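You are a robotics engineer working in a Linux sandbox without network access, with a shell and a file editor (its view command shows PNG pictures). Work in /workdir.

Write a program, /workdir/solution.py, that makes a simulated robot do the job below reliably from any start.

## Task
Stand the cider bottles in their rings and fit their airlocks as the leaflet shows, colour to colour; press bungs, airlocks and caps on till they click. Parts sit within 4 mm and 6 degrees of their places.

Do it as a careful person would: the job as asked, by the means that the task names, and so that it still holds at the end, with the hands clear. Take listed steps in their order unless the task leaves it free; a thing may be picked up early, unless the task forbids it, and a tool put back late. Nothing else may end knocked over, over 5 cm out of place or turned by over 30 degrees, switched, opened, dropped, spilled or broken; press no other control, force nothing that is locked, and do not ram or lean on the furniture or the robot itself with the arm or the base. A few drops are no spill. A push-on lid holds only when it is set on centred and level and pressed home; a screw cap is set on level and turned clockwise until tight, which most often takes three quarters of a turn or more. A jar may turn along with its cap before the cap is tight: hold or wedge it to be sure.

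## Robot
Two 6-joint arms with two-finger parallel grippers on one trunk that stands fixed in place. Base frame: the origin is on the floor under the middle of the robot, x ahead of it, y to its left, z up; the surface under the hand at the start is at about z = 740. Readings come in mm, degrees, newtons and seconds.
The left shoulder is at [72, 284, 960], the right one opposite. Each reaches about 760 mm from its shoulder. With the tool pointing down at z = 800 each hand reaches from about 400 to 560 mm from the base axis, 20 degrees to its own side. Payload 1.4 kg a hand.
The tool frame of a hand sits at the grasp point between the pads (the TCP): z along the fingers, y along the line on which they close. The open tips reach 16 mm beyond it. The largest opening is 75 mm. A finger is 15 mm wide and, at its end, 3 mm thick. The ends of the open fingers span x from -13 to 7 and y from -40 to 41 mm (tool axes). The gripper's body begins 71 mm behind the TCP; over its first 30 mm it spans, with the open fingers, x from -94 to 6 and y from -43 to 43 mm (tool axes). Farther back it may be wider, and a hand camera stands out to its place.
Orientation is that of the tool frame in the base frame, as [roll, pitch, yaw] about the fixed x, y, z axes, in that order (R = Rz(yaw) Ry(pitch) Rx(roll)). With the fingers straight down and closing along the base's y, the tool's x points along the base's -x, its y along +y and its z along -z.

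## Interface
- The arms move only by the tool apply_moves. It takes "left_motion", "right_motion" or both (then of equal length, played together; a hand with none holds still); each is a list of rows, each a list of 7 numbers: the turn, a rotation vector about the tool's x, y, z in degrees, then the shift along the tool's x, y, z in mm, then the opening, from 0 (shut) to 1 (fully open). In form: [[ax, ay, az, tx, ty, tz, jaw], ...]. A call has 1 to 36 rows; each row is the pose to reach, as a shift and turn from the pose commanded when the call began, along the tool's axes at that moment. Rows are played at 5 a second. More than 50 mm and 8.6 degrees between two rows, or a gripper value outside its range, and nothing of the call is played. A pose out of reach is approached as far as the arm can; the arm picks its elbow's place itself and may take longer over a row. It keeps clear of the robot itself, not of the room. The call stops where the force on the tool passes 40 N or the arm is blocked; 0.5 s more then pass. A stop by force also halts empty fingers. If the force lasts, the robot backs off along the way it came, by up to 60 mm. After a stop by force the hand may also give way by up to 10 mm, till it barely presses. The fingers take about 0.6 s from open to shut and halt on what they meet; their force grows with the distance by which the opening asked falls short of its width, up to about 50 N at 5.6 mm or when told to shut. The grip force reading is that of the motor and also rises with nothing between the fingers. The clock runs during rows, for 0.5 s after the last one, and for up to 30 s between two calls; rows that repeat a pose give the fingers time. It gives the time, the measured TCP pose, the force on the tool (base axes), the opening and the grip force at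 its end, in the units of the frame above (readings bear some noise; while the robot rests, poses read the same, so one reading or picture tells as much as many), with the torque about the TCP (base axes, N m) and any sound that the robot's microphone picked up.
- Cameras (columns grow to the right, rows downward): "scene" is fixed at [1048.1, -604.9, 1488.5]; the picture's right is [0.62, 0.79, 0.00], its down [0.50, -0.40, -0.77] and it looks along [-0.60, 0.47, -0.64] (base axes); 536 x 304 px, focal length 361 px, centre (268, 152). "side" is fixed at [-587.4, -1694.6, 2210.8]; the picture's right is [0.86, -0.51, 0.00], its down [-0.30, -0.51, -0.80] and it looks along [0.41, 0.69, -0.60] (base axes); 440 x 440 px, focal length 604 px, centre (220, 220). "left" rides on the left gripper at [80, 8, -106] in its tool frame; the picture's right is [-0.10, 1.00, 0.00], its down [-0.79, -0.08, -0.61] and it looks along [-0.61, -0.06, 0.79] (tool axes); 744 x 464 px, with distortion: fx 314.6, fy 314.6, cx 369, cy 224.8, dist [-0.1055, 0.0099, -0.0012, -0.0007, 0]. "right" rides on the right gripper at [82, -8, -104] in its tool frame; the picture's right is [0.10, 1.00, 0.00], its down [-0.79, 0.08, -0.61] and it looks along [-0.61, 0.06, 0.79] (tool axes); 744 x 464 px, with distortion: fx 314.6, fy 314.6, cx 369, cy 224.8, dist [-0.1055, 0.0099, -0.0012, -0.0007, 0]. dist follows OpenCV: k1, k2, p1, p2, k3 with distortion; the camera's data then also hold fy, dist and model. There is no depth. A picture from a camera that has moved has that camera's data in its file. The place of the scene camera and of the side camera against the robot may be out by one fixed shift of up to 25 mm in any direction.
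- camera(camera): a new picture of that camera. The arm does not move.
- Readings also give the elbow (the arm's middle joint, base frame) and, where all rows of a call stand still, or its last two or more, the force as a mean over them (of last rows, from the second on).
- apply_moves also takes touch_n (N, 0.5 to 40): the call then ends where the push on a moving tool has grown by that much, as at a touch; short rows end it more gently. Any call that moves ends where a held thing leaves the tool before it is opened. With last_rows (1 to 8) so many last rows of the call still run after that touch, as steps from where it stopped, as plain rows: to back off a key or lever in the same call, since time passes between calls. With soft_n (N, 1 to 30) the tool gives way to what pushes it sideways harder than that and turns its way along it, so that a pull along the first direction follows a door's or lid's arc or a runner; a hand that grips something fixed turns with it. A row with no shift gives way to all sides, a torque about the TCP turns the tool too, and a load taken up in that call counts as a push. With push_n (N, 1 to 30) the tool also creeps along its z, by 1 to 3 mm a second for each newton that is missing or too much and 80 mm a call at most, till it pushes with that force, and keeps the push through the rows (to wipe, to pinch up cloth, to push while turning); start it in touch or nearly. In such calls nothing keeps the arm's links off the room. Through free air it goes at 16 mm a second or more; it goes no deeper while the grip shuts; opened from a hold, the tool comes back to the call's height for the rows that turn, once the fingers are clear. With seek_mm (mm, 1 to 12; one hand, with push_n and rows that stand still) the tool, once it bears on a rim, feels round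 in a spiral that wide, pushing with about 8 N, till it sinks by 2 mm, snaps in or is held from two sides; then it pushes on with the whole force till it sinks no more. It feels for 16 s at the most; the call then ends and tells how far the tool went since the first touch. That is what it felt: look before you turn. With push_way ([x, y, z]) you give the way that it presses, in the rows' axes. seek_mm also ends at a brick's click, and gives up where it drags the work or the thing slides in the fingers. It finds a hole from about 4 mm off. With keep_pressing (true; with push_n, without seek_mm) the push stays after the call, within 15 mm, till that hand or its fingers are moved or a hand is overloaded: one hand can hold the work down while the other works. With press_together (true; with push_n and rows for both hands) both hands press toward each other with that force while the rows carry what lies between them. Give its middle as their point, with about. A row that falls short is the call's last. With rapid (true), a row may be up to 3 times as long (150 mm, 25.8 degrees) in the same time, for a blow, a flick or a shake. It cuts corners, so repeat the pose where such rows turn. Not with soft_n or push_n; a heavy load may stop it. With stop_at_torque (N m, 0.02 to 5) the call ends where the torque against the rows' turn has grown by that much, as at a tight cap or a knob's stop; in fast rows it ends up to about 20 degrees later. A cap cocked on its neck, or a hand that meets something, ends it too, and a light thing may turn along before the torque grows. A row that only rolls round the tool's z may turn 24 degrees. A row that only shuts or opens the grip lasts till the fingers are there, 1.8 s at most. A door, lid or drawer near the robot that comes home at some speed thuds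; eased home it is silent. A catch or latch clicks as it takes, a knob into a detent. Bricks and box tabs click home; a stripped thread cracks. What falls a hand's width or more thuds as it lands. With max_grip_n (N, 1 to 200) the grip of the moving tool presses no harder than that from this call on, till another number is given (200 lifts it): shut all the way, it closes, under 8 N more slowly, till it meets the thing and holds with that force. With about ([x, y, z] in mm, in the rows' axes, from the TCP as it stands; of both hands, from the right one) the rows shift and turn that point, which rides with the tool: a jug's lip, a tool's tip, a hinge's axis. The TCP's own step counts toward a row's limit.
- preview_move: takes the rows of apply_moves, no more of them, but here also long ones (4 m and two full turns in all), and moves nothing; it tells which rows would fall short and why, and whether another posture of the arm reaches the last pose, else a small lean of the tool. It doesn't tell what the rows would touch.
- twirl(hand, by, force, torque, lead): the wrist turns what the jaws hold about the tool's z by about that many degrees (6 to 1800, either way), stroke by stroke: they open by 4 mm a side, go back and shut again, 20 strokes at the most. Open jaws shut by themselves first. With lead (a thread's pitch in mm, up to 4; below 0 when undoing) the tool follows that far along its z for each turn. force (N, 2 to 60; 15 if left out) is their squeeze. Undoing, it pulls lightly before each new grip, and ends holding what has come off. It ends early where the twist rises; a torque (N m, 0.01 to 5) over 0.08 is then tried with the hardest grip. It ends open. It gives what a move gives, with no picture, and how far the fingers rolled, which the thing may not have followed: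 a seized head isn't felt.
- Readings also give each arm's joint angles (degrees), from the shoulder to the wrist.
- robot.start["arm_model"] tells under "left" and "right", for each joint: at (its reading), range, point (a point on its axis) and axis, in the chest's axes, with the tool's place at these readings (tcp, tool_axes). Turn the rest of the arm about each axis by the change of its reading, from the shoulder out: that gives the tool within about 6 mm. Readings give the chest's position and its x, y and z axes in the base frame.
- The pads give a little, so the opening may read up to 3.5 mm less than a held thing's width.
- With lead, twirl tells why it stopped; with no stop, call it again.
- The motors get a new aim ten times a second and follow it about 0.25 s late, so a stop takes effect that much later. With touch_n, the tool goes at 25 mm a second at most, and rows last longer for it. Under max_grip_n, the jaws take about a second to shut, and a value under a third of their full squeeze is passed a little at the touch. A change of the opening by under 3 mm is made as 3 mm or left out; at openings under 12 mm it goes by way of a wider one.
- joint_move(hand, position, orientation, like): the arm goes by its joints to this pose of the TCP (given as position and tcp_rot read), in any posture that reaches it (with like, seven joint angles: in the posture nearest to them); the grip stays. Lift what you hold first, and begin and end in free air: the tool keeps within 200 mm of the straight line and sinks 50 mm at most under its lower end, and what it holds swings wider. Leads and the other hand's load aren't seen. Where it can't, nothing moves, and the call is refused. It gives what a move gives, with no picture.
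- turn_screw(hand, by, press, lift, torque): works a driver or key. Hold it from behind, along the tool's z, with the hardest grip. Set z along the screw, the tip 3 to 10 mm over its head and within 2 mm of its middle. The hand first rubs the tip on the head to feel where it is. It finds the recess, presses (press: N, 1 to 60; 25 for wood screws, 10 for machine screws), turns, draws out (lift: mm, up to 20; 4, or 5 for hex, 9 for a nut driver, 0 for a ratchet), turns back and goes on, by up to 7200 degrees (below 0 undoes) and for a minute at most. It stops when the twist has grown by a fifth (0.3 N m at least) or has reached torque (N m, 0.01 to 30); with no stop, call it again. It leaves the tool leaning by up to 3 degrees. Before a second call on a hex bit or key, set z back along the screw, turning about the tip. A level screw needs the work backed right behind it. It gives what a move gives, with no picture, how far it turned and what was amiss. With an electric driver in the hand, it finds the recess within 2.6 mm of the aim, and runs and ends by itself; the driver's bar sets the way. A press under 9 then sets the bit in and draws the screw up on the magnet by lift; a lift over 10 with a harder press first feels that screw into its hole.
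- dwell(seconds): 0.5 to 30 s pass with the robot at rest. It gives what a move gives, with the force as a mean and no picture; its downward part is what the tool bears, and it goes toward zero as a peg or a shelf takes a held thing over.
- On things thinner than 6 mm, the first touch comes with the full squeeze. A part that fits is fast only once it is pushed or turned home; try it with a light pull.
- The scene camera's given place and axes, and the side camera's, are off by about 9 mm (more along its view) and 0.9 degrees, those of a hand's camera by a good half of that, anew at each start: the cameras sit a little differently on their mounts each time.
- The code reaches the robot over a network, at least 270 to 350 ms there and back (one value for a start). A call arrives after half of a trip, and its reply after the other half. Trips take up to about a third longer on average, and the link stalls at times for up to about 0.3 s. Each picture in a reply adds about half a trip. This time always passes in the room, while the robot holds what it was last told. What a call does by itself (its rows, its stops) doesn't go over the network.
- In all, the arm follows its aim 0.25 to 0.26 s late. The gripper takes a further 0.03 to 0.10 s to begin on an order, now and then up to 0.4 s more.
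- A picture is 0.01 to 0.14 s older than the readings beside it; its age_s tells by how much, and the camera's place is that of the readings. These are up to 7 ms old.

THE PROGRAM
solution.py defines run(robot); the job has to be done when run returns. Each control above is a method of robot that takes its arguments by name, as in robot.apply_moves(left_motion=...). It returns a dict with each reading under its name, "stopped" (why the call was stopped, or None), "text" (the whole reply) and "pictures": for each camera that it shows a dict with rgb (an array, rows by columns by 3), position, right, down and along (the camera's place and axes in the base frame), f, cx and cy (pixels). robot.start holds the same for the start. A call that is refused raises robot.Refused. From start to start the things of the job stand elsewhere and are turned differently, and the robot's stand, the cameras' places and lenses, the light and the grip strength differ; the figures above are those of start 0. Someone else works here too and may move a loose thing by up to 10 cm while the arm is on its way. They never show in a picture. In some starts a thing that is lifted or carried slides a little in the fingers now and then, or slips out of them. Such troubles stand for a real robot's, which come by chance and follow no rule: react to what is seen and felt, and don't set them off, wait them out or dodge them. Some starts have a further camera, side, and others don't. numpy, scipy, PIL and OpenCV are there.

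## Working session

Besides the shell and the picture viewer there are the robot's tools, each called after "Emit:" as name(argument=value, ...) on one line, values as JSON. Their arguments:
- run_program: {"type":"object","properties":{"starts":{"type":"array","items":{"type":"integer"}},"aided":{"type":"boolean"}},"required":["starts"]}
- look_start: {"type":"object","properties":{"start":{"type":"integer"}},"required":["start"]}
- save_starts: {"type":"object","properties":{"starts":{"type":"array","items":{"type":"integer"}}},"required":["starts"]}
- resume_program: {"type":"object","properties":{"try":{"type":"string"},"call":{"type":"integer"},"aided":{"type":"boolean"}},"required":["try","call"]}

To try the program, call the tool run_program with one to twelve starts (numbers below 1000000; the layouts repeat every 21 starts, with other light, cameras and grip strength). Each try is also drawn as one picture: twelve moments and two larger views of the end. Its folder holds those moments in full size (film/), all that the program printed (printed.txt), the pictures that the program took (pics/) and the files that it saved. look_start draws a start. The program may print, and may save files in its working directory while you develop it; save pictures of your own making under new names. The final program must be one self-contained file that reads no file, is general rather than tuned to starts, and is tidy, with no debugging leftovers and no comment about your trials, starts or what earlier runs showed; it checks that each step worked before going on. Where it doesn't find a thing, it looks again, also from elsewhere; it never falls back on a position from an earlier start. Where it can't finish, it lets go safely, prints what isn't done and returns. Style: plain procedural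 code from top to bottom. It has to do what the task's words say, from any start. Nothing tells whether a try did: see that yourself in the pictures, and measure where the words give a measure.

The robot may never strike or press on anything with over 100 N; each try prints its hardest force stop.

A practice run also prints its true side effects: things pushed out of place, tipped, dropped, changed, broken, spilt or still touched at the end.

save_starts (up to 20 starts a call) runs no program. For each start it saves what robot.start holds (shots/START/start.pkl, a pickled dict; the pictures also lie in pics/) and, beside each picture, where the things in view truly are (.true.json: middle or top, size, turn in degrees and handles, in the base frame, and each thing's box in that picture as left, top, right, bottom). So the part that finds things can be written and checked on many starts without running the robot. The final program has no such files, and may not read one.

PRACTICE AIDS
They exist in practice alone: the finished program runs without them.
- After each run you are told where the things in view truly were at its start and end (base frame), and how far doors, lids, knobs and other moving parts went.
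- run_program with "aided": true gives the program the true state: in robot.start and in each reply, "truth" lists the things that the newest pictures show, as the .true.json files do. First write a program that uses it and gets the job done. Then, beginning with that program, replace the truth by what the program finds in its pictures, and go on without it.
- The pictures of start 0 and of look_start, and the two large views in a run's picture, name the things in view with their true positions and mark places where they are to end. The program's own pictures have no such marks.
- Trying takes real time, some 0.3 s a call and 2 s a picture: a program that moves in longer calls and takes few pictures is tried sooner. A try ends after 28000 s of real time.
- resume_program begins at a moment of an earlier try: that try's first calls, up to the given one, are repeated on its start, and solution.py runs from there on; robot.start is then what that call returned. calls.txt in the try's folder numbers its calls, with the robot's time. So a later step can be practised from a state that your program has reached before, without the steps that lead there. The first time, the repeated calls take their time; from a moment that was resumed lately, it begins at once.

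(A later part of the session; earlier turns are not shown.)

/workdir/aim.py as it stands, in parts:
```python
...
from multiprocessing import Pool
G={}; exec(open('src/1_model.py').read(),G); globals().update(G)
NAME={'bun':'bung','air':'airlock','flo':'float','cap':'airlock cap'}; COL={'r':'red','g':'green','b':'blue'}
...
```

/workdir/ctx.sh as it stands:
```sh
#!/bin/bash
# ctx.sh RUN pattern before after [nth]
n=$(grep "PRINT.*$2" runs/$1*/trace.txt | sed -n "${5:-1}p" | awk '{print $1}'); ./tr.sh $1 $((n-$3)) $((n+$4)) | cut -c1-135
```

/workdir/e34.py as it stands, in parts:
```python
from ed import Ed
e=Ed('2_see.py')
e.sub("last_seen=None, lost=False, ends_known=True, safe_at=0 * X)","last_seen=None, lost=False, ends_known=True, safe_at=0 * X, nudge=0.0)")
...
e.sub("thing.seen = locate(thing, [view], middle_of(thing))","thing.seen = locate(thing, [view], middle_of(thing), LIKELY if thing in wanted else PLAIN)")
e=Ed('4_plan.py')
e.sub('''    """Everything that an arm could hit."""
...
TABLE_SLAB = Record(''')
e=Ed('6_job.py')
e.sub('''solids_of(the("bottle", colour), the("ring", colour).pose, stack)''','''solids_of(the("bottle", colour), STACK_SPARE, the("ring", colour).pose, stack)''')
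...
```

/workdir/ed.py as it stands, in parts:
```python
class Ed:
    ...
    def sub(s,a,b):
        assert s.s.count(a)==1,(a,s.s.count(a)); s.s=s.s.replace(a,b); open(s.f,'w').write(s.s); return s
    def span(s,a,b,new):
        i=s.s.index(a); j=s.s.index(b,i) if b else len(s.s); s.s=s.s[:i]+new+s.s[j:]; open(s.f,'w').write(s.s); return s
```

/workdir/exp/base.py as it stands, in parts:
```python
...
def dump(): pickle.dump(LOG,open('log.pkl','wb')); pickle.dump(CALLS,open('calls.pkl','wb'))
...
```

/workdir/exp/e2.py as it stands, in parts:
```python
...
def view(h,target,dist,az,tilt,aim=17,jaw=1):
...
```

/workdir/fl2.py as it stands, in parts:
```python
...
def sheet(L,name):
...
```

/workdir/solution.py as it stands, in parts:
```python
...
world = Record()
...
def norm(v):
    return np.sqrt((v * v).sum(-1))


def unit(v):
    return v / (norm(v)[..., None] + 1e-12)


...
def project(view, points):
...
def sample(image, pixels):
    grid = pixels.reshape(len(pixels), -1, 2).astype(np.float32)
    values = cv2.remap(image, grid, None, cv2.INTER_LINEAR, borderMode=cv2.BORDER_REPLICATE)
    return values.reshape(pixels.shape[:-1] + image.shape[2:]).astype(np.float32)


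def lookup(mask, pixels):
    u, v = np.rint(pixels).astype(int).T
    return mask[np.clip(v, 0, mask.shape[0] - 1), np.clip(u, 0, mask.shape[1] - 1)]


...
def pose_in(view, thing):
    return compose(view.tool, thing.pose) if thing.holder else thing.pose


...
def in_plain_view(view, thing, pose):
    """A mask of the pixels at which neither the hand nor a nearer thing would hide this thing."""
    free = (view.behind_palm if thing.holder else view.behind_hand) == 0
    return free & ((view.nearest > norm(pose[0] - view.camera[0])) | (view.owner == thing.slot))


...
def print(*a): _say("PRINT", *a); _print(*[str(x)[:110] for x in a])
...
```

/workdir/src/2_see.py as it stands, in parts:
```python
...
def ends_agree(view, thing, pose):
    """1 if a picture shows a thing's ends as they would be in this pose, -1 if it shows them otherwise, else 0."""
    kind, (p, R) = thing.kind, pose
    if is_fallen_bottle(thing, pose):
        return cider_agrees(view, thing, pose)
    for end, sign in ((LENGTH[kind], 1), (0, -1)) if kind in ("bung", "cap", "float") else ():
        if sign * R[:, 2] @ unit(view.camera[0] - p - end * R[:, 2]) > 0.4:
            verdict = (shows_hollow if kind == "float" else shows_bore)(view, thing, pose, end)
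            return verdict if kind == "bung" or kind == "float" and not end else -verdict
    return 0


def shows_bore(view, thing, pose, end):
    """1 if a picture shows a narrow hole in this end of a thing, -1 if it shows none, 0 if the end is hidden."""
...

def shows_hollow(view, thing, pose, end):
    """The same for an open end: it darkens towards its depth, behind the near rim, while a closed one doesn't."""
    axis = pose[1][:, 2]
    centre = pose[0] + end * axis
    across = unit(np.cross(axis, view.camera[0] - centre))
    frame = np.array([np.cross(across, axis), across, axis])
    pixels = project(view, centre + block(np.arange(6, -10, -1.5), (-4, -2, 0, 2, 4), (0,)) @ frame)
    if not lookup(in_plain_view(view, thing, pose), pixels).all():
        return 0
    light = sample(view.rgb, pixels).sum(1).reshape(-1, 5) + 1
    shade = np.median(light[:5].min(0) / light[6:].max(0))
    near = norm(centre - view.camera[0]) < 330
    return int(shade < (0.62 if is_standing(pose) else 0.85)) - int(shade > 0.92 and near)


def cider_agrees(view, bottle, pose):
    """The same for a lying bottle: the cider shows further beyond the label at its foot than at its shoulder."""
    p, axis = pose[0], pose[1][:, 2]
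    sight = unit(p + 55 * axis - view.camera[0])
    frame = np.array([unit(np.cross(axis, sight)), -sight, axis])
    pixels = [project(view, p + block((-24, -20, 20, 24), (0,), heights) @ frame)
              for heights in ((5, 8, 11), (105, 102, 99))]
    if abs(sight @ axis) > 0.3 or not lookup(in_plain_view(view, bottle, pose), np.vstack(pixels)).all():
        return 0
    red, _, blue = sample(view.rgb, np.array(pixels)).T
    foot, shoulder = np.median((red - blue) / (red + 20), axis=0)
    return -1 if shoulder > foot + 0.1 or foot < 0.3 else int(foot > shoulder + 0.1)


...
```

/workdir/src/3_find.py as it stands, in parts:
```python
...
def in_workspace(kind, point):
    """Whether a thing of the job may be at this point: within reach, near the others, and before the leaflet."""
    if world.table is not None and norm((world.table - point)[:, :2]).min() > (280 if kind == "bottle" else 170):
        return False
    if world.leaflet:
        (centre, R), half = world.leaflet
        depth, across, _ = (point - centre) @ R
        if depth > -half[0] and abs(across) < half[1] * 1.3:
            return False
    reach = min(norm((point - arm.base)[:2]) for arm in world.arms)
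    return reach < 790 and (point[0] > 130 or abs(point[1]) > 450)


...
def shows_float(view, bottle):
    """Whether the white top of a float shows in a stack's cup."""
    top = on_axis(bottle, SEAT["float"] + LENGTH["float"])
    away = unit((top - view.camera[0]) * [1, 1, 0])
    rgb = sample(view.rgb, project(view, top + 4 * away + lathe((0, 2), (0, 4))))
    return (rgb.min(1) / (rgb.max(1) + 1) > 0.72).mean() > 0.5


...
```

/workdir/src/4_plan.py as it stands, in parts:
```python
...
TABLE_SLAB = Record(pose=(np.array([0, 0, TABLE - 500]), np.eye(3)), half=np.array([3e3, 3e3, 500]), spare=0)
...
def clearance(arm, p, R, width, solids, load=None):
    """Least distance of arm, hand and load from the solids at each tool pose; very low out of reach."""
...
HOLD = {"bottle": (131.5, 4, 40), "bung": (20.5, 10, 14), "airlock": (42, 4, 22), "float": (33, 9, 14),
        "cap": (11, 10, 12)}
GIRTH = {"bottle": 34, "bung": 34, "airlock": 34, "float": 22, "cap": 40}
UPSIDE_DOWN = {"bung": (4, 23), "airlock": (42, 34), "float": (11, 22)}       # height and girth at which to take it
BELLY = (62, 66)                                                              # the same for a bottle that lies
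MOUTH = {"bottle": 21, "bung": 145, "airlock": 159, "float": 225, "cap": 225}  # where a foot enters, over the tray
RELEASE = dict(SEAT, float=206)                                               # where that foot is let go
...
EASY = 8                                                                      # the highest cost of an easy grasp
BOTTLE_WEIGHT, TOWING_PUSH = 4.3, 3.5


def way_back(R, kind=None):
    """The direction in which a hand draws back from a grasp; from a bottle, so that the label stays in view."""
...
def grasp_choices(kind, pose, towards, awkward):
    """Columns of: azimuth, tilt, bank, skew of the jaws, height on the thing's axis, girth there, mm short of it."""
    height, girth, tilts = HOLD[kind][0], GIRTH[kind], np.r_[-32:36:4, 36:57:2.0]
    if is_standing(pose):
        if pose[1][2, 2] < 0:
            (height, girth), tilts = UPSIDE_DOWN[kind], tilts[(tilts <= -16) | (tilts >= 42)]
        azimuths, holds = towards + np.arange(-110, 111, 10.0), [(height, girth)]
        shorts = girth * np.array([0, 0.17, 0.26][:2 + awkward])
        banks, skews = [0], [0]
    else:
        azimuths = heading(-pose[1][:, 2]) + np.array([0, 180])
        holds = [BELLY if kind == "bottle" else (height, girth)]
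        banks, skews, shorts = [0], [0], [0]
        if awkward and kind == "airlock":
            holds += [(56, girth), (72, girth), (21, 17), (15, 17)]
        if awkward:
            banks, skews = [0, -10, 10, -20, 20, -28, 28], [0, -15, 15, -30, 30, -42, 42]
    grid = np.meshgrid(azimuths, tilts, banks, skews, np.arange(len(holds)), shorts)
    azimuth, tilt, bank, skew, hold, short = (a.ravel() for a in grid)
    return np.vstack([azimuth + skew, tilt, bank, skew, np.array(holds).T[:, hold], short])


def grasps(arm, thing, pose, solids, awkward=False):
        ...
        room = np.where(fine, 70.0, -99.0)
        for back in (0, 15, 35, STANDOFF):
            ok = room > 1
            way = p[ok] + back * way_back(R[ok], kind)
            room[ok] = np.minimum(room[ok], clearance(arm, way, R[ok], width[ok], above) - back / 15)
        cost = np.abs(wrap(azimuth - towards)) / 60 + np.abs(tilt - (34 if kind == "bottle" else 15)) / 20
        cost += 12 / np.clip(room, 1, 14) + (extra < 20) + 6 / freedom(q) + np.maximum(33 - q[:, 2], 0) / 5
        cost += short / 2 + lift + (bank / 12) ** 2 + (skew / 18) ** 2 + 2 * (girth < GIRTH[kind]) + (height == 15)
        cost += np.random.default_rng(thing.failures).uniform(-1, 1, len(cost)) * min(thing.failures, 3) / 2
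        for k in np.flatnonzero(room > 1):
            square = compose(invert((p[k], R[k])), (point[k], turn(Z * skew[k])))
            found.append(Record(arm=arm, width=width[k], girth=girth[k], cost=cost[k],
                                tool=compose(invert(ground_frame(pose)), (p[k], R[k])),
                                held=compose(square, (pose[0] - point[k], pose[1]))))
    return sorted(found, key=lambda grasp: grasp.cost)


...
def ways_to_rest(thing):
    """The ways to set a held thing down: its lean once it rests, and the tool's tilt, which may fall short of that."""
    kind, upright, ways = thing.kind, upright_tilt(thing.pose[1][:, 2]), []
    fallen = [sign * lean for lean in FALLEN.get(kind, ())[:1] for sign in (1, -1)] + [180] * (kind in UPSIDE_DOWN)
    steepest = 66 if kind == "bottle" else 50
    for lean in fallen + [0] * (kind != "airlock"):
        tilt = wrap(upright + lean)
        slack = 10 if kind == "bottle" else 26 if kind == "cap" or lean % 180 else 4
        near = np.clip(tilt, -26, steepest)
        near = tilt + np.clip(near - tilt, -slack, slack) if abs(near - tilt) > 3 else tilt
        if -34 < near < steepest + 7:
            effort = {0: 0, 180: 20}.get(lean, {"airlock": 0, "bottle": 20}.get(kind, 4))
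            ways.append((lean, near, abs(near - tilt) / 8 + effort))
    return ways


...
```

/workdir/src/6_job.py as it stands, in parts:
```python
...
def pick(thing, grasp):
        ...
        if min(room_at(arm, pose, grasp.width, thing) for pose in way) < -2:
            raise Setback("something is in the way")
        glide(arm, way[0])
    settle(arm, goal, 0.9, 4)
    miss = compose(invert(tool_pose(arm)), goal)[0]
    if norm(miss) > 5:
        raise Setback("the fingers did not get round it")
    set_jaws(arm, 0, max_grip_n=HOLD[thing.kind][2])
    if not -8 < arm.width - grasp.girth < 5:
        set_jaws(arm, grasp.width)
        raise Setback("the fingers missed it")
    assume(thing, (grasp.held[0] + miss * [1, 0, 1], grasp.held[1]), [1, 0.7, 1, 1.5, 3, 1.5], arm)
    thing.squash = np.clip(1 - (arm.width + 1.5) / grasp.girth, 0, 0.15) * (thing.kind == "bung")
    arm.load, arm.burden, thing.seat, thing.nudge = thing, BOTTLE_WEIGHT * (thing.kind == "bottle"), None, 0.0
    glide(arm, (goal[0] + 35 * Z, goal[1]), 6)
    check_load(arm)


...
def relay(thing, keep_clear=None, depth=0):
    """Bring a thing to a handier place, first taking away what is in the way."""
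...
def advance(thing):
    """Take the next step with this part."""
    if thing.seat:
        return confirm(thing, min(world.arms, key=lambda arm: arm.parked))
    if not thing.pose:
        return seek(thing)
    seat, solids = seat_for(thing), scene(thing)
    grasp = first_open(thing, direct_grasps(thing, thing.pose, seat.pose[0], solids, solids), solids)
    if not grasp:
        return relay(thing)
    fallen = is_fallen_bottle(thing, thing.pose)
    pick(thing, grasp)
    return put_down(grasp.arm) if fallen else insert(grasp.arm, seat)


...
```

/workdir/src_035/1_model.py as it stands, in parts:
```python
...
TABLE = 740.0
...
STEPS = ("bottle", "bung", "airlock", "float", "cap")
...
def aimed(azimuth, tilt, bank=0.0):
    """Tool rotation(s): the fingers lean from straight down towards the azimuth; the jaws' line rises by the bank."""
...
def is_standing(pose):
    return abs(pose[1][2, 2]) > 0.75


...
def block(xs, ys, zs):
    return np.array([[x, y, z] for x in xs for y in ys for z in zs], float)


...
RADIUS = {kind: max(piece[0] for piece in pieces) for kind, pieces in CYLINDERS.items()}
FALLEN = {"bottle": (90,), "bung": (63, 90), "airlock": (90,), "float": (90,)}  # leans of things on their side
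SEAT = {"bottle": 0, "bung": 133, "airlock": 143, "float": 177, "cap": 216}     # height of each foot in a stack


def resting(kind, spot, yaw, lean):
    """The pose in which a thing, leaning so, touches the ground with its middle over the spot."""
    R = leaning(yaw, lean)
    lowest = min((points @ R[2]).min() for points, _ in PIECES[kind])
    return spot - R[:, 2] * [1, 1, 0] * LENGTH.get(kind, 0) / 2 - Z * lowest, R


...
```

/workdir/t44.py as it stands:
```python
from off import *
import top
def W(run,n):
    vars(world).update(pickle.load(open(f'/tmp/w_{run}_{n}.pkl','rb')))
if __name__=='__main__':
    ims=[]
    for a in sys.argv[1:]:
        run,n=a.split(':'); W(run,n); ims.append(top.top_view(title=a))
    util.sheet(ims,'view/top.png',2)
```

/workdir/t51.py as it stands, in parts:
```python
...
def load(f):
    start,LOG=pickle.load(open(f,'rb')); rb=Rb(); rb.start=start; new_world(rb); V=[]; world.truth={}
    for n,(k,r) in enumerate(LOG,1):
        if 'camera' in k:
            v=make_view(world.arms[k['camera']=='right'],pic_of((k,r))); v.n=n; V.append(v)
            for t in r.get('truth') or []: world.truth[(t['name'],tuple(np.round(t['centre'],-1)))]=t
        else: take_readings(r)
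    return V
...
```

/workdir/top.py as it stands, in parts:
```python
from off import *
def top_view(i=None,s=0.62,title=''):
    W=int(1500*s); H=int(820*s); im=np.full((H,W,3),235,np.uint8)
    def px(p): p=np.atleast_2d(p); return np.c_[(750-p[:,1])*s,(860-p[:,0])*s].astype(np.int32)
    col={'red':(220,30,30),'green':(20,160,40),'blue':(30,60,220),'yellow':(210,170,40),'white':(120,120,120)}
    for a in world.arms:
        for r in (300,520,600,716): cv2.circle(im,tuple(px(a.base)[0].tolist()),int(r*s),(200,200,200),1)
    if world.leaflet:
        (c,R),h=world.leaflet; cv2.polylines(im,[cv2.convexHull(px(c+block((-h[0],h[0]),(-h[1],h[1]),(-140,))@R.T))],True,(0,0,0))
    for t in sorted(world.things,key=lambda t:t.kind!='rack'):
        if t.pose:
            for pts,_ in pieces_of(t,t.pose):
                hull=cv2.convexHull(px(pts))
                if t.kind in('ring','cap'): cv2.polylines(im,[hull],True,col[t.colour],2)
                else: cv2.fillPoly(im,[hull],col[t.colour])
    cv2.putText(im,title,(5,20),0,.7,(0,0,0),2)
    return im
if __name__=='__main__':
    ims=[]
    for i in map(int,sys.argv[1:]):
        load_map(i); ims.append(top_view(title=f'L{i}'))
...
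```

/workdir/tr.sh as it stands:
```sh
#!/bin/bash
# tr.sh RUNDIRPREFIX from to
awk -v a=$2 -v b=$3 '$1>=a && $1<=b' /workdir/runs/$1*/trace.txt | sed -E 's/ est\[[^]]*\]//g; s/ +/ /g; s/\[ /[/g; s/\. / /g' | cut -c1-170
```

View /workdir/view/a.png

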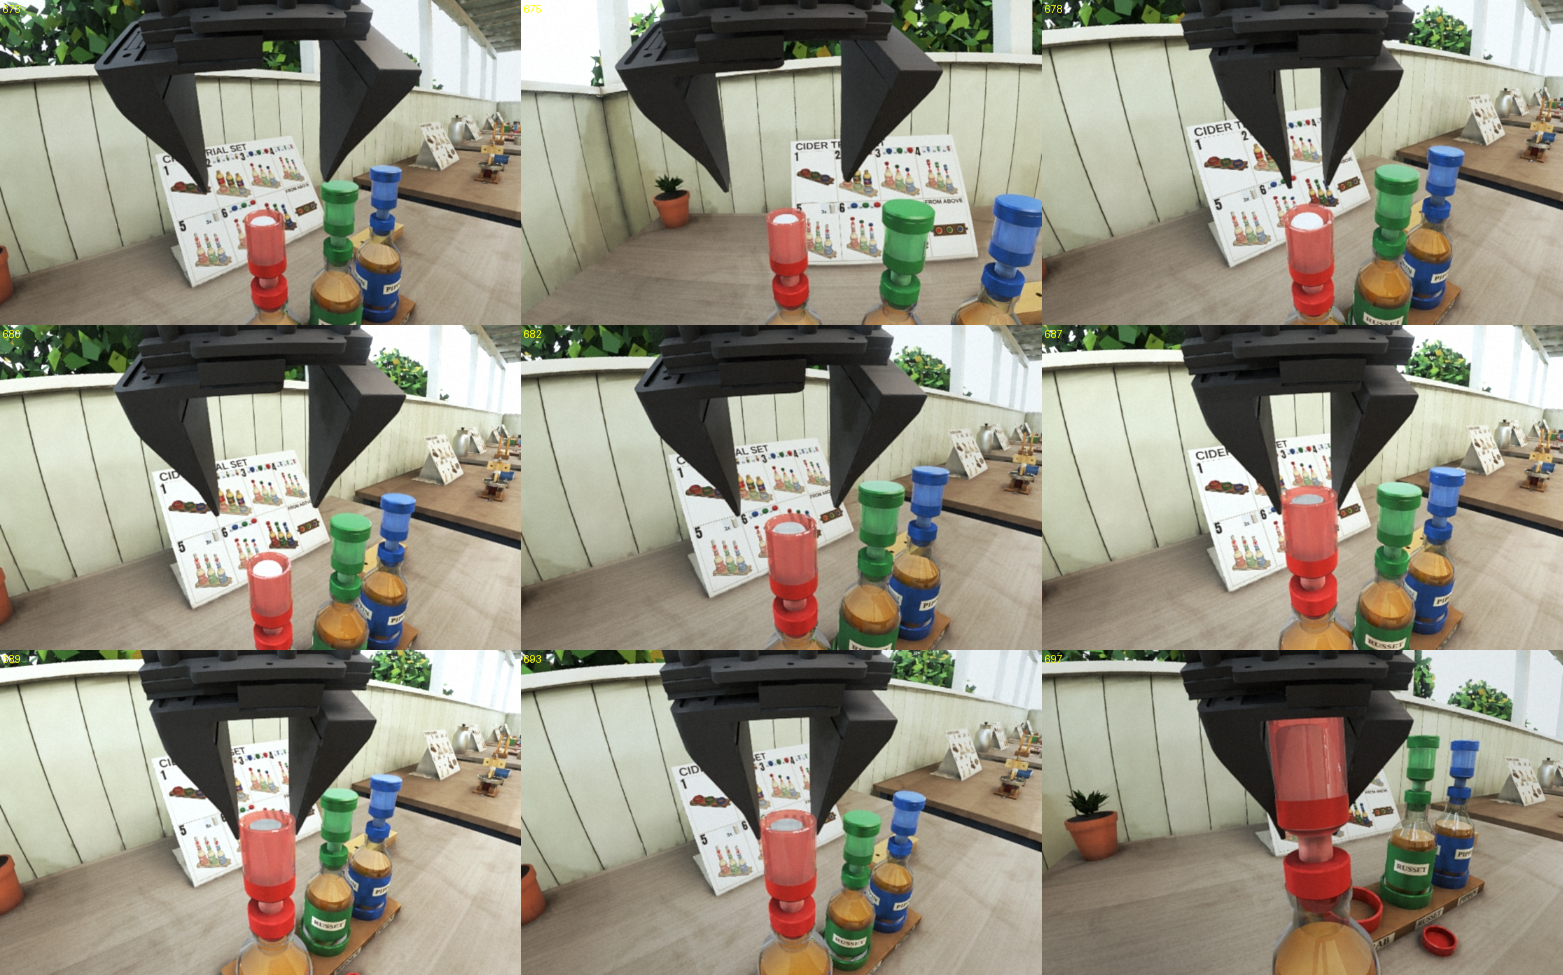

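```bash
cd /workdir && cat ends_data.py; grep -h -B3 "set_jaws" runs/03[2-7]*/trace.txt | grep -A3 "look cap" | grep set_jaws | awk '{print $4}' | tr -d w | sort -n | awk '$1<45{a[n++]=$1} END{print "cap widths",n,a[0],a[1],a[2],a[int(n/20)],a[int(n/2)],a[n-1]}'; ./ctx.sh 038_start131883 "cap: it slipped" 2 22 | grep -v settle
```

```text
from off import *
import json
G=globals(); G['ends_agree']=lambda *a:0
out=[]
def harvest(start,pic,hand,width,tag,near):
    new_world(Record(start=start,Refused=ValueError)); arm=world.arms[hand=='right']; arm.width=width
    v=make_view(arm,pic); mark_hidden(v); t=the('float','white')
    for c in near:
        world.table=np.array([c])
        C=[x for x in candidates(v,t,np.array(c)) if norm((middle_of(t,x[0].pose)-c)[:2])<35]
        if not C: continue
        m,pose,sig=max(C,key=lambda x:x[0].score*x[0].line.share); mem=remember(); assume(t,pose,sig); absorb(v,m)
        p,R=t.pose
        for end,sign in((44,1),(0,-1)):
            f=sign*R[:,2]@unit(v.camera[0]-p-end*R[:,2])
            if f>0.2 and lookup(v.behind_hand,project(v,(p+end*R[:,2])[None]))[0]==0:
                g=np.linspace(-16,16,65); pts=p+(np.stack([*np.meshgrid(g,g),np.full((65,65),end)],-1))@R.T
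                c0=project(v,(p+22*R[:,2])[None])[0]; d=norm(v.camera[0]-p); r=int(34*v.lens['f']/d)+2
                out.append(Record(tag=tag,facing=f,dist=d,lying=not is_standing(t.pose),score=m.score,face=sample(v.rgb,project(v,pts)),
                   crop=cv2.resize(cv2.getRectSubPix(v.rgb,(2*r,2*r),tuple(map(float,c0))),(65,65),interpolation=cv2.INTER_CUBIC)[::-1,::-1]))
        restore(mem); place_camera(v)
s0=util.load(0)
for run in '025_start131 025_start133 025_start135 027_start45 027_start49 028_start212 032_start268'.split():
    start,LOG=util.log(run); last={}
    for n,(k,r) in enumerate(LOG):
        if 'camera' not in k:
            last=r; continue
        h=k['camera']; pic=r['pictures'][h]
        near=[np.array(t['centre']) for t in r.get('truth') or [] if t['name'].endswith('float') and t['tilt']>75 and t['centre'][2]<756 and norm(np.array(t['centre'])-pic['position'])<450]
        if near: harvest(start,dict(pic,rgb=cv2.imdecode(pic['rgb'],-1)),h,last.get(h+'_gripper_width',75),f'{run[9:]}:{n+1}',near)
    print(run,len(out),flush=True)
for n,c in [(n,(531,-250)) for n in(580,583,599,601,610,614,616)]+[(n,(340,-520)) for n in(632,634)]+[(n,(640,-40)) for n in range(858,873)]:
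    for f in glob.glob(f'runs/035_start440/pics/{n}_*.json'):
        pic=json.load(open(f)); pic['rgb']=cv2.imread(f[:-4]+'png')[...,::-1]
        for cc in([c] if n<800 else [(640,-40),(600,30),(600,-100),(600,90)]): harvest(s0,pic,f.split('_')[-1][:-5],75 if n in(580,583,610) or 858<=n<=868 else 42,f'440:{n}',[np.r_[cc,751.]])
print(len(out))
for run in sorted(glob.glob('runs/03[34]*')):
    start,LOG=util.log(run[5:]); last={}; got=0
    for n,(k,r) in enumerate(LOG):
        if 'camera' not in k:
            last=r; continue
        h=k['camera']; pic=r['pictures'][h]
        near=[np.array(t['centre']) for t in r.get('truth') or [] if t['name'].endswith('float') and t['tilt']<5 and t['centre'][2]<764 and norm(np.array(t['centre'])-pic['position'])<(420 if n%3==0 else 230)]
        if near and n%2==0: harvest(start,dict(pic,rgb=cv2.imdecode(pic['rgb'],-1)),h,last.get(h+'_gripper_width',75),f's{run[14:]}:{n+1}',near[:1])
    print(run,len(out),flush=True)
pickle.dump([vars(o) for o in out],open('ends.pkl','wb'))
cap widths 147 38.4 38.4 38.5 38.6 39.0 39.6
690 1370.2 HEARD/STOP thud None
690 1370.2 STRESS drop cap-r [445 193 1018.]
691 1374.6 set_jaws w0.0 f9.1
691 1374.6 PRINT red cap: it slipped from the fingers
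691 1374.6 recover 
692 1376.2 set_jaws w20.2 f0.1
694 1377.8 look bot-r[0.98 n104 s2.0]
694 1377.8 find_askew False 
696 1381.1 look bot-r[0.84 n92 s1.3]
696 1381.1 find_askew False 
696 1381.1 search cap-r 
702 1392.8 locate cap-r None 
706 1404.5 locate cap-r None 
710 1413.3 locate cap-r 1.0 
710 1413.3 pick cap-r ('l', [-23.0, 346.0, 761.0, -0.0, 24.0, 0.0], np.float64(40.0))
713 1421.3 look cap-r[1.00 n71 s2.3]
```

```bash
cd /workdir && python - <<'E'
import glob,re,collections,numpy as np
D=collections.defaultdict(list)
for f in glob.glob('runs/03[1-8]*/trace.txt'):
    cur=None
    for l in open(f):
        w=l.split()
        if len(w)>3 and w[2]=='pick': cur=(w[3][:3],float(re.findall(r'float64\((.*?)\)',l)[-1]))
        elif len(w)>3 and w[2]=='set_jaws' and cur and float(w[4][1:])>5: D[cur].append(float(w[3][1:])); cur=None
for k,v in sorted(D.items()): v=np.sort(v); print(k,len(v),v[:3],np.median(v),v[-3:])
E
cat > capdata.py <<'E'
"""python capdata.py RUN : replays a run and keeps the face of each matched cap"""
import sys,glob,pickle,cv2,os,numpy as np
cv2.setNumThreads(1)
run=sys.argv[1]; d=glob.glob(f'/workdir/runs/{run}*')[0]
start,LOG=pickle.load(open(d+'/log.pkl','rb'))
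G={'__name__':'__main__'}; exec(compile(open(d+'/solution.py').read(),'sol','exec'),G); G['_print']=lambda *a:None
globals().update({k:G[k] for k in 'norm unit project sample lookup in_plain_view pose_in world Z'.split()})
out=[]; study0=G['study']
def study(view,*a):
    study0(view,*a)
    if world.table is None: return
    for t in world.things:
        if t.kind=='cap' and t.seen and t.seen.score>.7 and not t.seat:
            p,R=pose_in(view,t); e=14 if R[:,2]@(view.camera[0]-p)>0 else 0; axis=R[:,2]*(1 if e else -1); c=p+e*R[:,2]; dist=norm(view.camera[0]-c)
            across=unit(np.cross(axis,view.camera[0]-c)); F=np.array([across,np.cross(across,axis)])
            g=np.linspace(-24,24,49); pts=c+np.stack(np.meshgrid(g,g),-1)@F; px=project(view,pts)
            free=lookup(in_plain_view(view,t,(p,R)),px.reshape(-1,2)).reshape(49,49)
            if dist<480: out.append(dict(run=run,n=rb.n,col=t.colour,held=bool(t.holder),dist=dist,facing=axis@unit(view.camera[0]-c),face=sample(view.rgb,px).astype(np.uint8),free=free,z=c[2],up=R[2,2],xy=c[:2]))
G['study']=study
class Done(BaseException): pass
class Rb:
    class Refused(Exception): pass
    n=0
    def call(s,**kw):
        s.n+=1
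        if s.n>len(LOG) or set(LOG[s.n-1][0])!=set(kw): raise Done
        r=LOG[s.n-1][1]
        return dict(r,pictures={h:dict(p,rgb=cv2.imdecode(p['rgb'],cv2.IMREAD_UNCHANGED)) for h,p in r['pictures'].items()})
    camera=apply_moves=call
rb=Rb(); rb.start=start; os.chdir('/tmp')
try: G['run'](rb)
except Done: pass
pickle.dump(out,open(f'/workdir/caps/{run}.pkl','wb')); print(run,rb.n,len(LOG),len(out))
E
mkdir -p caps; export OMP_NUM_THREADS=1 OPENBLAS_NUM_THREADS=1; (for r in 038_start131883 037_start654159 037_start376951; do python capdata.py $r; done) & for r in 038_start668193 037_start268853 037_start989230 037_start50123; do python capdata.py $r; done; wait
```

```text
038_start668193 791 791 84
038_start131883 1500 1500 203
037_start268853 601 601 91
037_start654159 682 682 48
037_start989230 625 625 99
037_start376951 658 658 66
037_start50123 702 702 71Traceback (most recent call last):
  File "<stdin>", line 7, in <module>
IndexError: list index out of range
```

```bash
cd /workdir && python - <<'E'
import glob,re,collections,numpy as np
D=collections.defaultdict(list)
for f in glob.glob('runs/03[2-8]*/trace.txt'):
    cur=None
    for l in open(f):
        w=l.split()
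        if len(w)>3 and w[2]=='pick': cur=(w[3][:3],float(re.findall(r'[\d.]+',l)[-1]))
        elif len(w)>3 and w[2]=='set_jaws' and cur and float(w[4][1:])>5: D[cur].append(float(w[3][1:])); cur=None
for k,v in sorted(D.items()): v=np.sort(v); print(k,len(v),v[:3],np.median(v),v[-3:])
import pickle,cv2,util
A=[o for f in sorted(glob.glob('caps/*.pkl')) for o in pickle.load(open(f,'rb'))]
inv=lambda o:o['col']=='red' and o['n']>691 and o['run'] in('038_start131883','038_start668193')
rng=np.random.default_rng(0)
I=[o for o in A if inv(o) and not o['held']]; H=[o for o in A if inv(o) and o['held']]; U=[o for o in A if not inv(o) and not o['held']]; UH=[o for o in A if not inv(o) and o['held']]
print(len(I),len(H),len(U),len(UH))
pick=lambda L,n:sorted([L[k] for k in rng.permutation(len(L))[:n]],key=lambda o:o['dist'])
S=pick(I,16)+pick(H,8)+pick(UH,8)+pick(U,48)
util.sheet([cv2.resize(o['face'],(98,98),interpolation=cv2.INTER_CUBIC) for o in S],'view/a.png',16,['%d %.1f'%(o['dist'],o['facing']) for o in S])
E
```

```text
('air', 0.0) 142 [15.8 16.  16.1] 33.0 [33.7 34.2 34.6]
('air', 17.0) 5 [15.9 16.2 16.2] 16.2 [16.2 16.2 16.3]
('air', 34.0) 147 [31.8 31.9 31.9] 33.1 [33.7 33.7 33.8]
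('bot', 0.0) 76 [32.7 32.8 32.8] 33.3 [33.8 33.8 33.8]
('bot', 34.0) 79 [32.6 32.6 32.7] 33.3 [33.8 33.8 33.9]
('bun', 0.0) 88 [28.3 28.3 28.4] 30.2 [31.2 31.5 31.5]
('bun', 6.0) 3 [29.7 30.  30. ] 30.0 [29.7 30.  30. ]
('bun', 23.0) 144 [19.6 19.6 19.6] 20.7 [28.1 28.1 28.5]
('bun', 34.0) 105 [28.1 28.3 28.3] 30.0 [31.2 31.2 32.8]
('cap', 0.0) 86 [38.4 38.4 38.5] 39.0 [39.5 39.5 39.6]
('cap', 7.0) 2 [38.9 39.4] 39.15 [38.9 39.4]
('cap', 40.0) 86 [33.4 38.2 38.5] 38.95 [39.4 39.4 39.5]
('flo', 0.0) 99 [20.5 20.5 20.5] 21.0 [21.4 21.5 21.7]
('flo', 4.0) 2 [20.7 20.8] 20.75 [20.7 20.8]
('flo', 22.0) 118 [20. 20. 20.] 21.0 [21.6 21.6 21.6]
17 110 451 84
```

View /workdir/view/a.png

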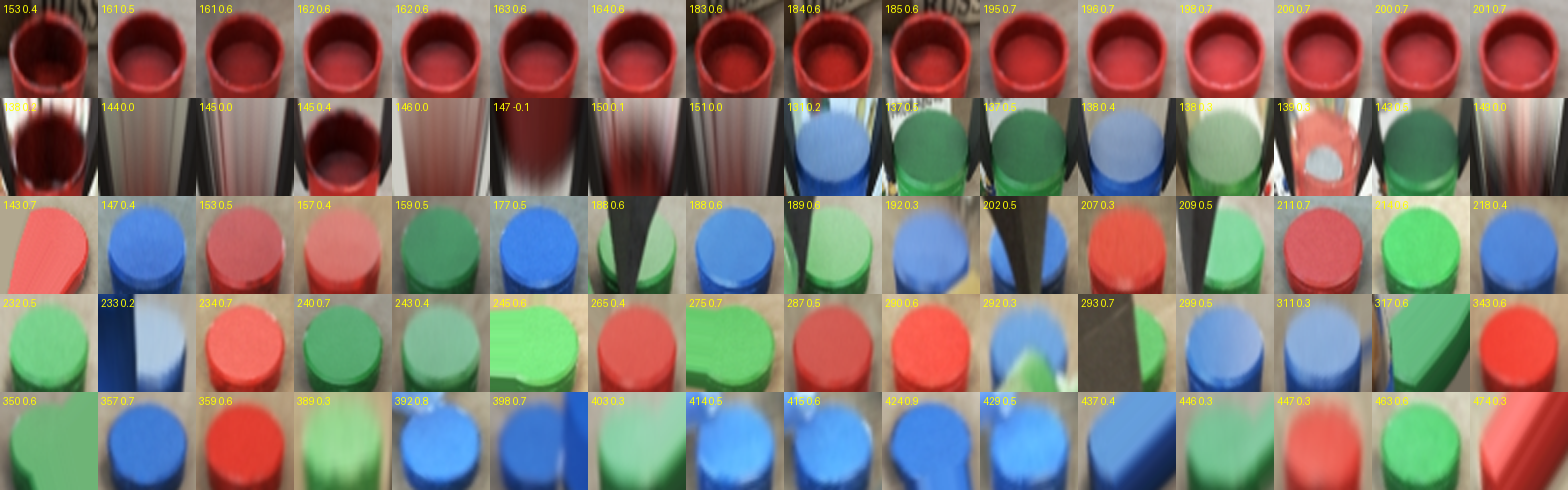

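```bash
cd /workdir && cat > t52.py <<'E'
import glob,pickle,numpy as np,cv2,util
A=[o for f in sorted(glob.glob('caps/*.pkl')) for o in pickle.load(open(f,'rb'))]
inv=lambda o:o['col']=='red' and o['n']>691 and o['run'] in('038_start131883','038_start668193')
def cue(o):
    f=o['face'].astype(float).sum(2)+1; rows=np.arange(24-13,24+14,2); cols=24+np.array([-4,-2,0,2,4])
    if not o['free'][np.ix_(rows,cols)].all() or o['facing']<.4: return None
    L=f[np.ix_(rows,cols)]
    return np.median(L[:4].mean(0)/L[7:].max(0)), np.median(L[:4].min(0)/L[7:].max(0))
for name,S in(('inv',[o for o in A if inv(o)]),('up',[o for o in A if not inv(o)])):
    C=[(cue(o),o) for o in S if cue(o)]; v=np.array([c for c,_ in C]); print(name,len(C)); print(np.percentile(v,[0,1,5,25,50,75,95,100],axis=0).T.round(2))
    C.sort(key=lambda c:c[0][0]*(1 if name=='up' else -1)); print([(round(float(c[0]),2),int(o['dist']),round(float(o['facing']),1),o['held']) for c,o in C[:6]])
util.sheet([cv2.resize(o['face'],(98,98),interpolation=cv2.INTER_CUBIC) for c,o in C[:14]],'view/a.png',14)
E
python t52.py
```

```text
inv 36
[[0.19 0.19 0.21 0.25 0.36 0.4  0.45 0.51]
 [0.18 0.18 0.19 0.23 0.31 0.37 0.44 0.49]]
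[(0.51, 144, 0.4, True), (0.46, 144, 0.5, True), (0.45, 145, 0.4, True), (0.42, 145, 0.4, True), (0.41, 145, 0.4, True), (0.41, 161, 0.6, False)]
up 303
[[0.84 0.86 0.92 0.98 0.99 1.01 1.04 1.09]
 [0.81 0.83 0.9  0.97 0.99 1.   1.03 1.07]]
[(0.84, 146, 0.5, True), (0.84, 145, 0.5, True), (0.84, 145, 0.5, True), (0.86, 146, 0.5, True), (0.87, 145, 0.6, True), (0.88, 146, 0.4, True)]
```

```bash
cd /workdir && grep -h -A2 " press cap" runs/03[2-8]*/trace.txt | grep "look cap" | grep -o "cap-.\( UNSEEN\)\?\[[0-9.]*" | sed 's/.*\[//' | sort -n | awk '{a[n++]=$1} END{print n; for(i=0;i<14;i++) printf "%s ",a[i]; print a[int(n/2)]}'; grep -h "find_askew" runs/0[23]*/trace.txt | awk '{print $4}' | sort | uniq -c; cat > t53.py <<'E'
from t44 import *
W('038_start810705',746)
arm=world.arms[1]
for kind,lean,h in(('cap',180,3),('cap',90,11),('bung',180,4),('bung',90,20.5),('float',180,11)):
    pose=resting(kind,np.array([400,-330,TABLE]),0,lean); t=np.arange(-44,72,4.); R=aimed(0*t,t); p=pose[0]+pose[1][:,2]*h-R[...,2]*HOLD[kind][1]
    print(kind,lean,[(int(a),round(float(c),1)) for a,c in zip(t,clearance(arm,p,R,60,[TABLE_SLAB])) if a<-20 or a>44])
E
python t53.py
```

```text
137
0.59 0.81 0.83 0.85 0.86 0.86 0.87 0.88 0.89 0.89 0.89 0.90 0.90 0.90 0.99
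     16 False
      3 True
cap 180 [(-44, -99.0), (-40, -99.0), (-36, -99.0), (-32, -99.0), (-28, 3.2), (-24, 3.4), (48, 3.1), (52, 3.2), (56, -6.5), (60, -17.2), (64, -99.0), (68, -99.0)]
cap 90 [(-44, -99.0), (-40, -99.0), (-36, -99.0), (-32, -99.0), (-28, 12.2), (-24, 12.4), (48, 12.1), (52, 12.2), (56, 2.5), (60, -8.2), (64, -99.0), (68, -99.0)]
bung 180 [(-44, -99.0), (-40, -99.0), (-36, -99.0), (-32, -99.0), (-28, 14.2), (-24, 14.4), (48, 14.1), (52, 14.2), (56, 4.5), (60, -6.2), (64, -99.0), (68, -99.0)]
bung 90 [(-44, -99.0), (-40, -99.0), (-36, -99.0), (-32, -99.0), (-28, 9.2), (-24, 9.4), (48, 9.1), (52, 9.2), (56, -0.5), (60, -11.2), (64, -99.0), (68, -99.0)]
float 180 [(-44, -99.0), (-40, -99.0), (-36, -99.0), (-32, -99.0), (-28, 24.3), (-24, 24.4), (48, 24.5), (52, 24.6), (56, 14.9), (60, 4.3), (64, -6.3), (68, -99.0)]
```

```bash
cd /workdir && python - <<'E'
from ed import Ed
e=Ed('1_model.py')
e.sub('''FALLEN = {"bottle": (90,), "bung": (63, 90), "airlock": (90,), "float": (90,)}  # leans of things on their side
SEAT = {"bottle": 0, "bung": 133, "airlock": 143, "float": 177, "cap": 216}     # height of each foot in a stack
''','''FALLEN = dict.fromkeys(STEPS, (90,)) | {"bung": (63, 90)}                    # leans of things on their side
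SEAT = {"bottle": 0, "bung": 133, "airlock": 143, "float": 177, "cap": 216}  # height of each foot in a stack
''')
e=Ed('2_see.py')
e.sub('''            return False
    return thing.holder is not None or ends_agree(view, thing, match.pose) >= 0
''','''            return False
    if thing.kind == "cap" and thing.seat and match.score < 0.8 and shows_float(view, thing.seat):
        return False
    return thing.holder is not None or ends_agree(view, thing, match.pose) >= 0
''')
e.sub('''            verdict = (shows_hollow if kind == "float" else shows_bore)(view, thing, pose, end)
            return verdict if kind == "bung" or kind == "float" and not end else -verdict
''','''            if kind == "bung":
                return shows_bore(view, thing, pose, end)
            if kind == "cap" and end and shows_bore(view, thing, pose, end) > 0:
                return -1
            return -sign * shows_hollow(view, thing, pose, end)
''')
e.span('def shows_hollow','def cider_agrees','''def shows_hollow(view, thing, pose, end):
    """The same for an open end, by its shading: a closed end is lit evenly."""
    axis, deep = pose[1][:, 2], thing.kind == "float"
    centre = pose[0] + end * axis
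    across = unit(np.cross(axis, view.camera[0] - centre))
    frame = np.array([np.cross(across, axis), across, axis])
    near_to_far = np.linspace(6, -9, 11) if deep else np.linspace(13, -13, 11)
    pixels = project(view, centre + block(near_to_far, (-4, -2, 0, 2, 4), (0,)) @ frame)
    if not lookup(in_plain_view(view, thing, pose), pixels).all():
        return 0
    light, close = sample(view.rgb, pixels).sum(1).reshape(-1, 5) + 1, norm(centre - view.camera[0]) < 330
    if deep:
        shade = np.median(light[:5].min(0) / light[6:].max(0))
        return int(shade < (0.62 if is_standing(pose) else 0.85)) - int(shade > 0.92 and close)
    shade = np.median(light.min(0) / light.max(0))
    return int(shade < 0.6) - int(shade > 0.78)


''')
e=Ed('4_plan.py')
e.sub('''UPSIDE_DOWN = {"bung": (4, 23), "airlock": (42, 34), "float": (11, 22)}       # height and girth at which to take it
BELLY = (62, 66)                                                              # the same for a bottle that lies
''','''BELLY = (62, 66)                                                              # height and girth on a bottle that lies
''')
e.sub('''BOTTLE_WEIGHT, TOWING_PUSH = 4.3, 3.5
''','''BOTTLE_WEIGHT, TOWING_PUSH = 4.3, 3.5
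# Height and girth at which to take a part that is upside down, and the tilt that the hand needs to tip it over.
UPSIDE_DOWN = {"bung": (4, 23, 36), "airlock": (42, 34, 28), "float": (11, 22, 28), "cap": (3, 40, 40)}
''')
e.sub('''            (height, girth), tilts = UPSIDE_DOWN[kind], tilts[(tilts <= -16) | (tilts >= 42)]
''','''            height, girth, _ = UPSIDE_DOWN[kind]
''')
e.sub('''        cost += np.random.default_rng(thing.failures).uniform(-1, 1, len(cost)) * min(thing.failures, 3) / 2
        for k in np.flatnonzero(room > 1):
''','''        if pose[1][2, 2] < -0.75:
            cost += 9 * (np.abs(tilt - 12) < UPSIDE_DOWN[kind][2])
        cost += np.random.default_rng(thing.failures).uniform(-1, 1, len(cost)) * min(thing.failures, 3) / 2
        for k in np.flatnonzero(room > 1):
''')
e.sub('''    fallen = [sign * lean for lean in FALLEN.get(kind, ())[:1] for sign in (1, -1)] + [180] * (kind in UPSIDE_DOWN)
''','''    fallen = [sign * lean for lean in FALLEN[kind] for sign in (1, -1)] + [180] * (kind in UPSIDE_DOWN)
''')
e.sub('''        slack = 10 if kind == "bottle" else 26 if kind == "cap" or lean % 180 else 4
''','''        slack = {"bottle": 10, "cap": 8 if lean % 180 else 26}.get(kind, 26 if lean % 180 else 4)
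''')
e.sub('''            effort = {0: 0, 180: 20}.get(lean, {"airlock": 0, "bottle": 20}.get(kind, 4))
''','''            effort = {0: 0, 180: 20}.get(lean, {"airlock": 0, "bottle": 20, "cap": 10}.get(kind, 4))
            effort += 4 * (kind == "bung" and abs(lean) == 90)
''')
e=Ed('6_job.py')
e.sub('''    if not -8 < arm.width - grasp.girth < 5:
''','''    if not (-8 if thing.kind == "bung" else -4) < arm.width - grasp.girth < 5:
''')
e.sub('''    if not grasp:
        return relay(thing)
''','''    if not grasp:
        thing.failures += thing.laid_ready
        return relay(thing)
''')
E
grep -n "cap" src/3_find.py | head -20; cat mock.py | head -70; python --version
```

```text
6:PATCH = {"ring": (15, 1500), "bottle": (50, 900), "bung": (18, 450), "cap": (10, 550), "airlock": (17, 600),
51:        smallest = area * (0.25 if thing.kind in ("bung", "cap") else 0.7)
55:        if size > 3 * area and thing.kind in ("bung", "cap", "airlock", "float"):
79:    poses = [(resting(kind, ground, 0, lean), resting_spread("cap")) for lean in leans]
246:    end, squat = facing(pose_in(view, thing)), thing.kind in ("bung", "cap")
301:    """Place bungs and caps by their plainest outlines; gives how well all pictures then agree, and that state."""
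303:    plain = [thing for thing in world.things if thing.kind in ("bung", "cap")]
from off import *
import traceback, top, os
from scipy.spatial.transform import Rotation as Ro
class Refused(Exception): pass
def mock_run(i,verbose=False):
    global look,survey,search,play
    survey_world(i%21); rb=world.robot
    import synth
    arms,things,cov,leaf=synth.synth(i) if i>20 else pickle.load(open(f'/workdir/maps/{i}.pkl','rb'))
    seed=int(os.environ.get('PERT',0))
    if seed:
        rng=np.random.default_rng([seed,i]); arms=pickle.load(open(f'/workdir/maps/{rng.integers(21)}.pkl','rb'))[0]
        for a in arms: a.errors[OFFSET]+=rng.normal(0,.5,6)*ERROR_SIGMA[OFFSET]*[0,0,0,1,1,1]
        for t in things:
            if t.pose: t.pose=(t.pose[0]+rng.normal(0,1,3)*[1.2,1.2,.3],turn(Z*rng.normal(0,1))@t.pose[1])
    stats=Record(calls=0,rows=0,pics=0,log=[],worst=99)
    def set_reply(arm,q):
        arm.reading=forward(arm,q)
    def m_play(arm,commands,**o):
        c=np.array(commands); over=max(norm(forward(arm,x)[0]-forward(arm,within_limits(x))[0]) for x in c)
        if over>4 and not stats.pressing: stats.log.append(f'LIMIT{over:.0f}')
        q=within_limits(c[-1]); arm.command=q; arm.parked=False; stats.calls+=1; stats.rows+=len(c)
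        set_reply(arm,q+arm.burden*bearing(arm,q,forward(arm,q)[0]))
        arm.width=arm.jaw*75 if arm.jaw else stats.girth
    stats.pressing=False; stats.girth=34
    def m_look(arm,*w):
        stats.pics+=1
        for t in w: t.seen=True
    def m_survey():
        for a,b in zip(world.arms,arms): a.errors=b.errors
        for arm in world.arms: park(arm)
        for a,b in zip(world.things,things): a.pose=b.pose
        for k,c,p,R in true_things(util.truth(i%21)):
            if k in('cap','bottle') and the(k,c).pose is None: the(k,c).pose=(p,R)
        world.leaflet=leaf; world.table=table_grid()
    def m_push(arm,lever): stats.calls+=8; stats.rows+=24; return True
    G=globals(); import off
    o_pick,o_put=ORIG['pick'],ORIG['put_down']
    def m_pick(t,g):
        stats.girth=g.girth; stats.log.append(f'{t.kind[:3]}-{t.colour[0]}:{g.arm.name[0]}{place_of(g.arm,compose(ground_frame(t.pose),g.tool))[4]:.0f}'); o_pick(t,g)
    def m_put(a,k=None):
        stats.log[-1]+='>'
        if len(stats.log)>3 and len(set(stats.log[-3:]))==1:
            pickle.dump((world.arms,world.things,world.cov,world.leaflet,world.table),open(f'/tmp/loop{i}.pkl','wb')); util.sheet([top.top_view()],f'view/loop{i}.png',1); raise KeyboardInterrupt
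        o_put(a,k)
    def m_path(arm,a,b,w,S,load=None,upright=False,**k):
        r=ORIG["find_path"](arm,a,b,w,S,load,upright,**k)
        if r is None and load is not None:
            stats.log.append(f'NOPATH{a.round()}{b.round()}{clearance(arm,*poses_at(arm,np.array([a,b])),w,S,load).round()}'); pickle.dump((arm,a,b,w,S,load,upright),open(f'/tmp/path{i}.pkl','wb')); raise KeyboardInterrupt
        return r
    off.find_path=m_path
    def m_tow(t,a,pose,pull): stats.log.append(f'TOW{t.kind}{place_of(a,pose)[3:].round()}{pull.round()}'); ORIG['tow'](t,a,pose,pull)
    off.tow=m_tow
    def m_forget(t): t.kept=t.pose; ORIG['forget'](t)
    def m_search(t): t.pose,t.lost=t.kept,False
    off.forget=m_forget; off.search=m_search
    def m_print(*a): stats.log.append('['+' '.join(map(str,a))+']')
    off.__dict__.update(play=m_play,shows_float=lambda *a:True,look=m_look,survey=m_survey,push_until_click=m_push,pick=m_pick,put_down=m_put,print=m_print)
    t0=time.time()
    try: off.run(rb)
    except KeyboardInterrupt: pass
    except Exception: traceback.print_exc()
    if 'All three' not in stats.log[-1]: pickle.dump({k:v for k,v in vars(world).items() if k!='robot'},open(f'/tmp/w_mock_{i}.pkl','wb'))
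    print(f'L{i}',' '.join(stats.log[:70]).replace('[All three bottles are fitted.]','OK'),f'| {stats.calls}c {stats.rows}r {stats.pics}p {time.time()-t0:.0f}s',flush=True)
ORIG=dict(forget=forget,tow=tow,find_path=find_path,pick=pick,put_down=put_down)
for i in map(int,sys.argv[1:]): mock_run(i)
Python 3.13.15
```

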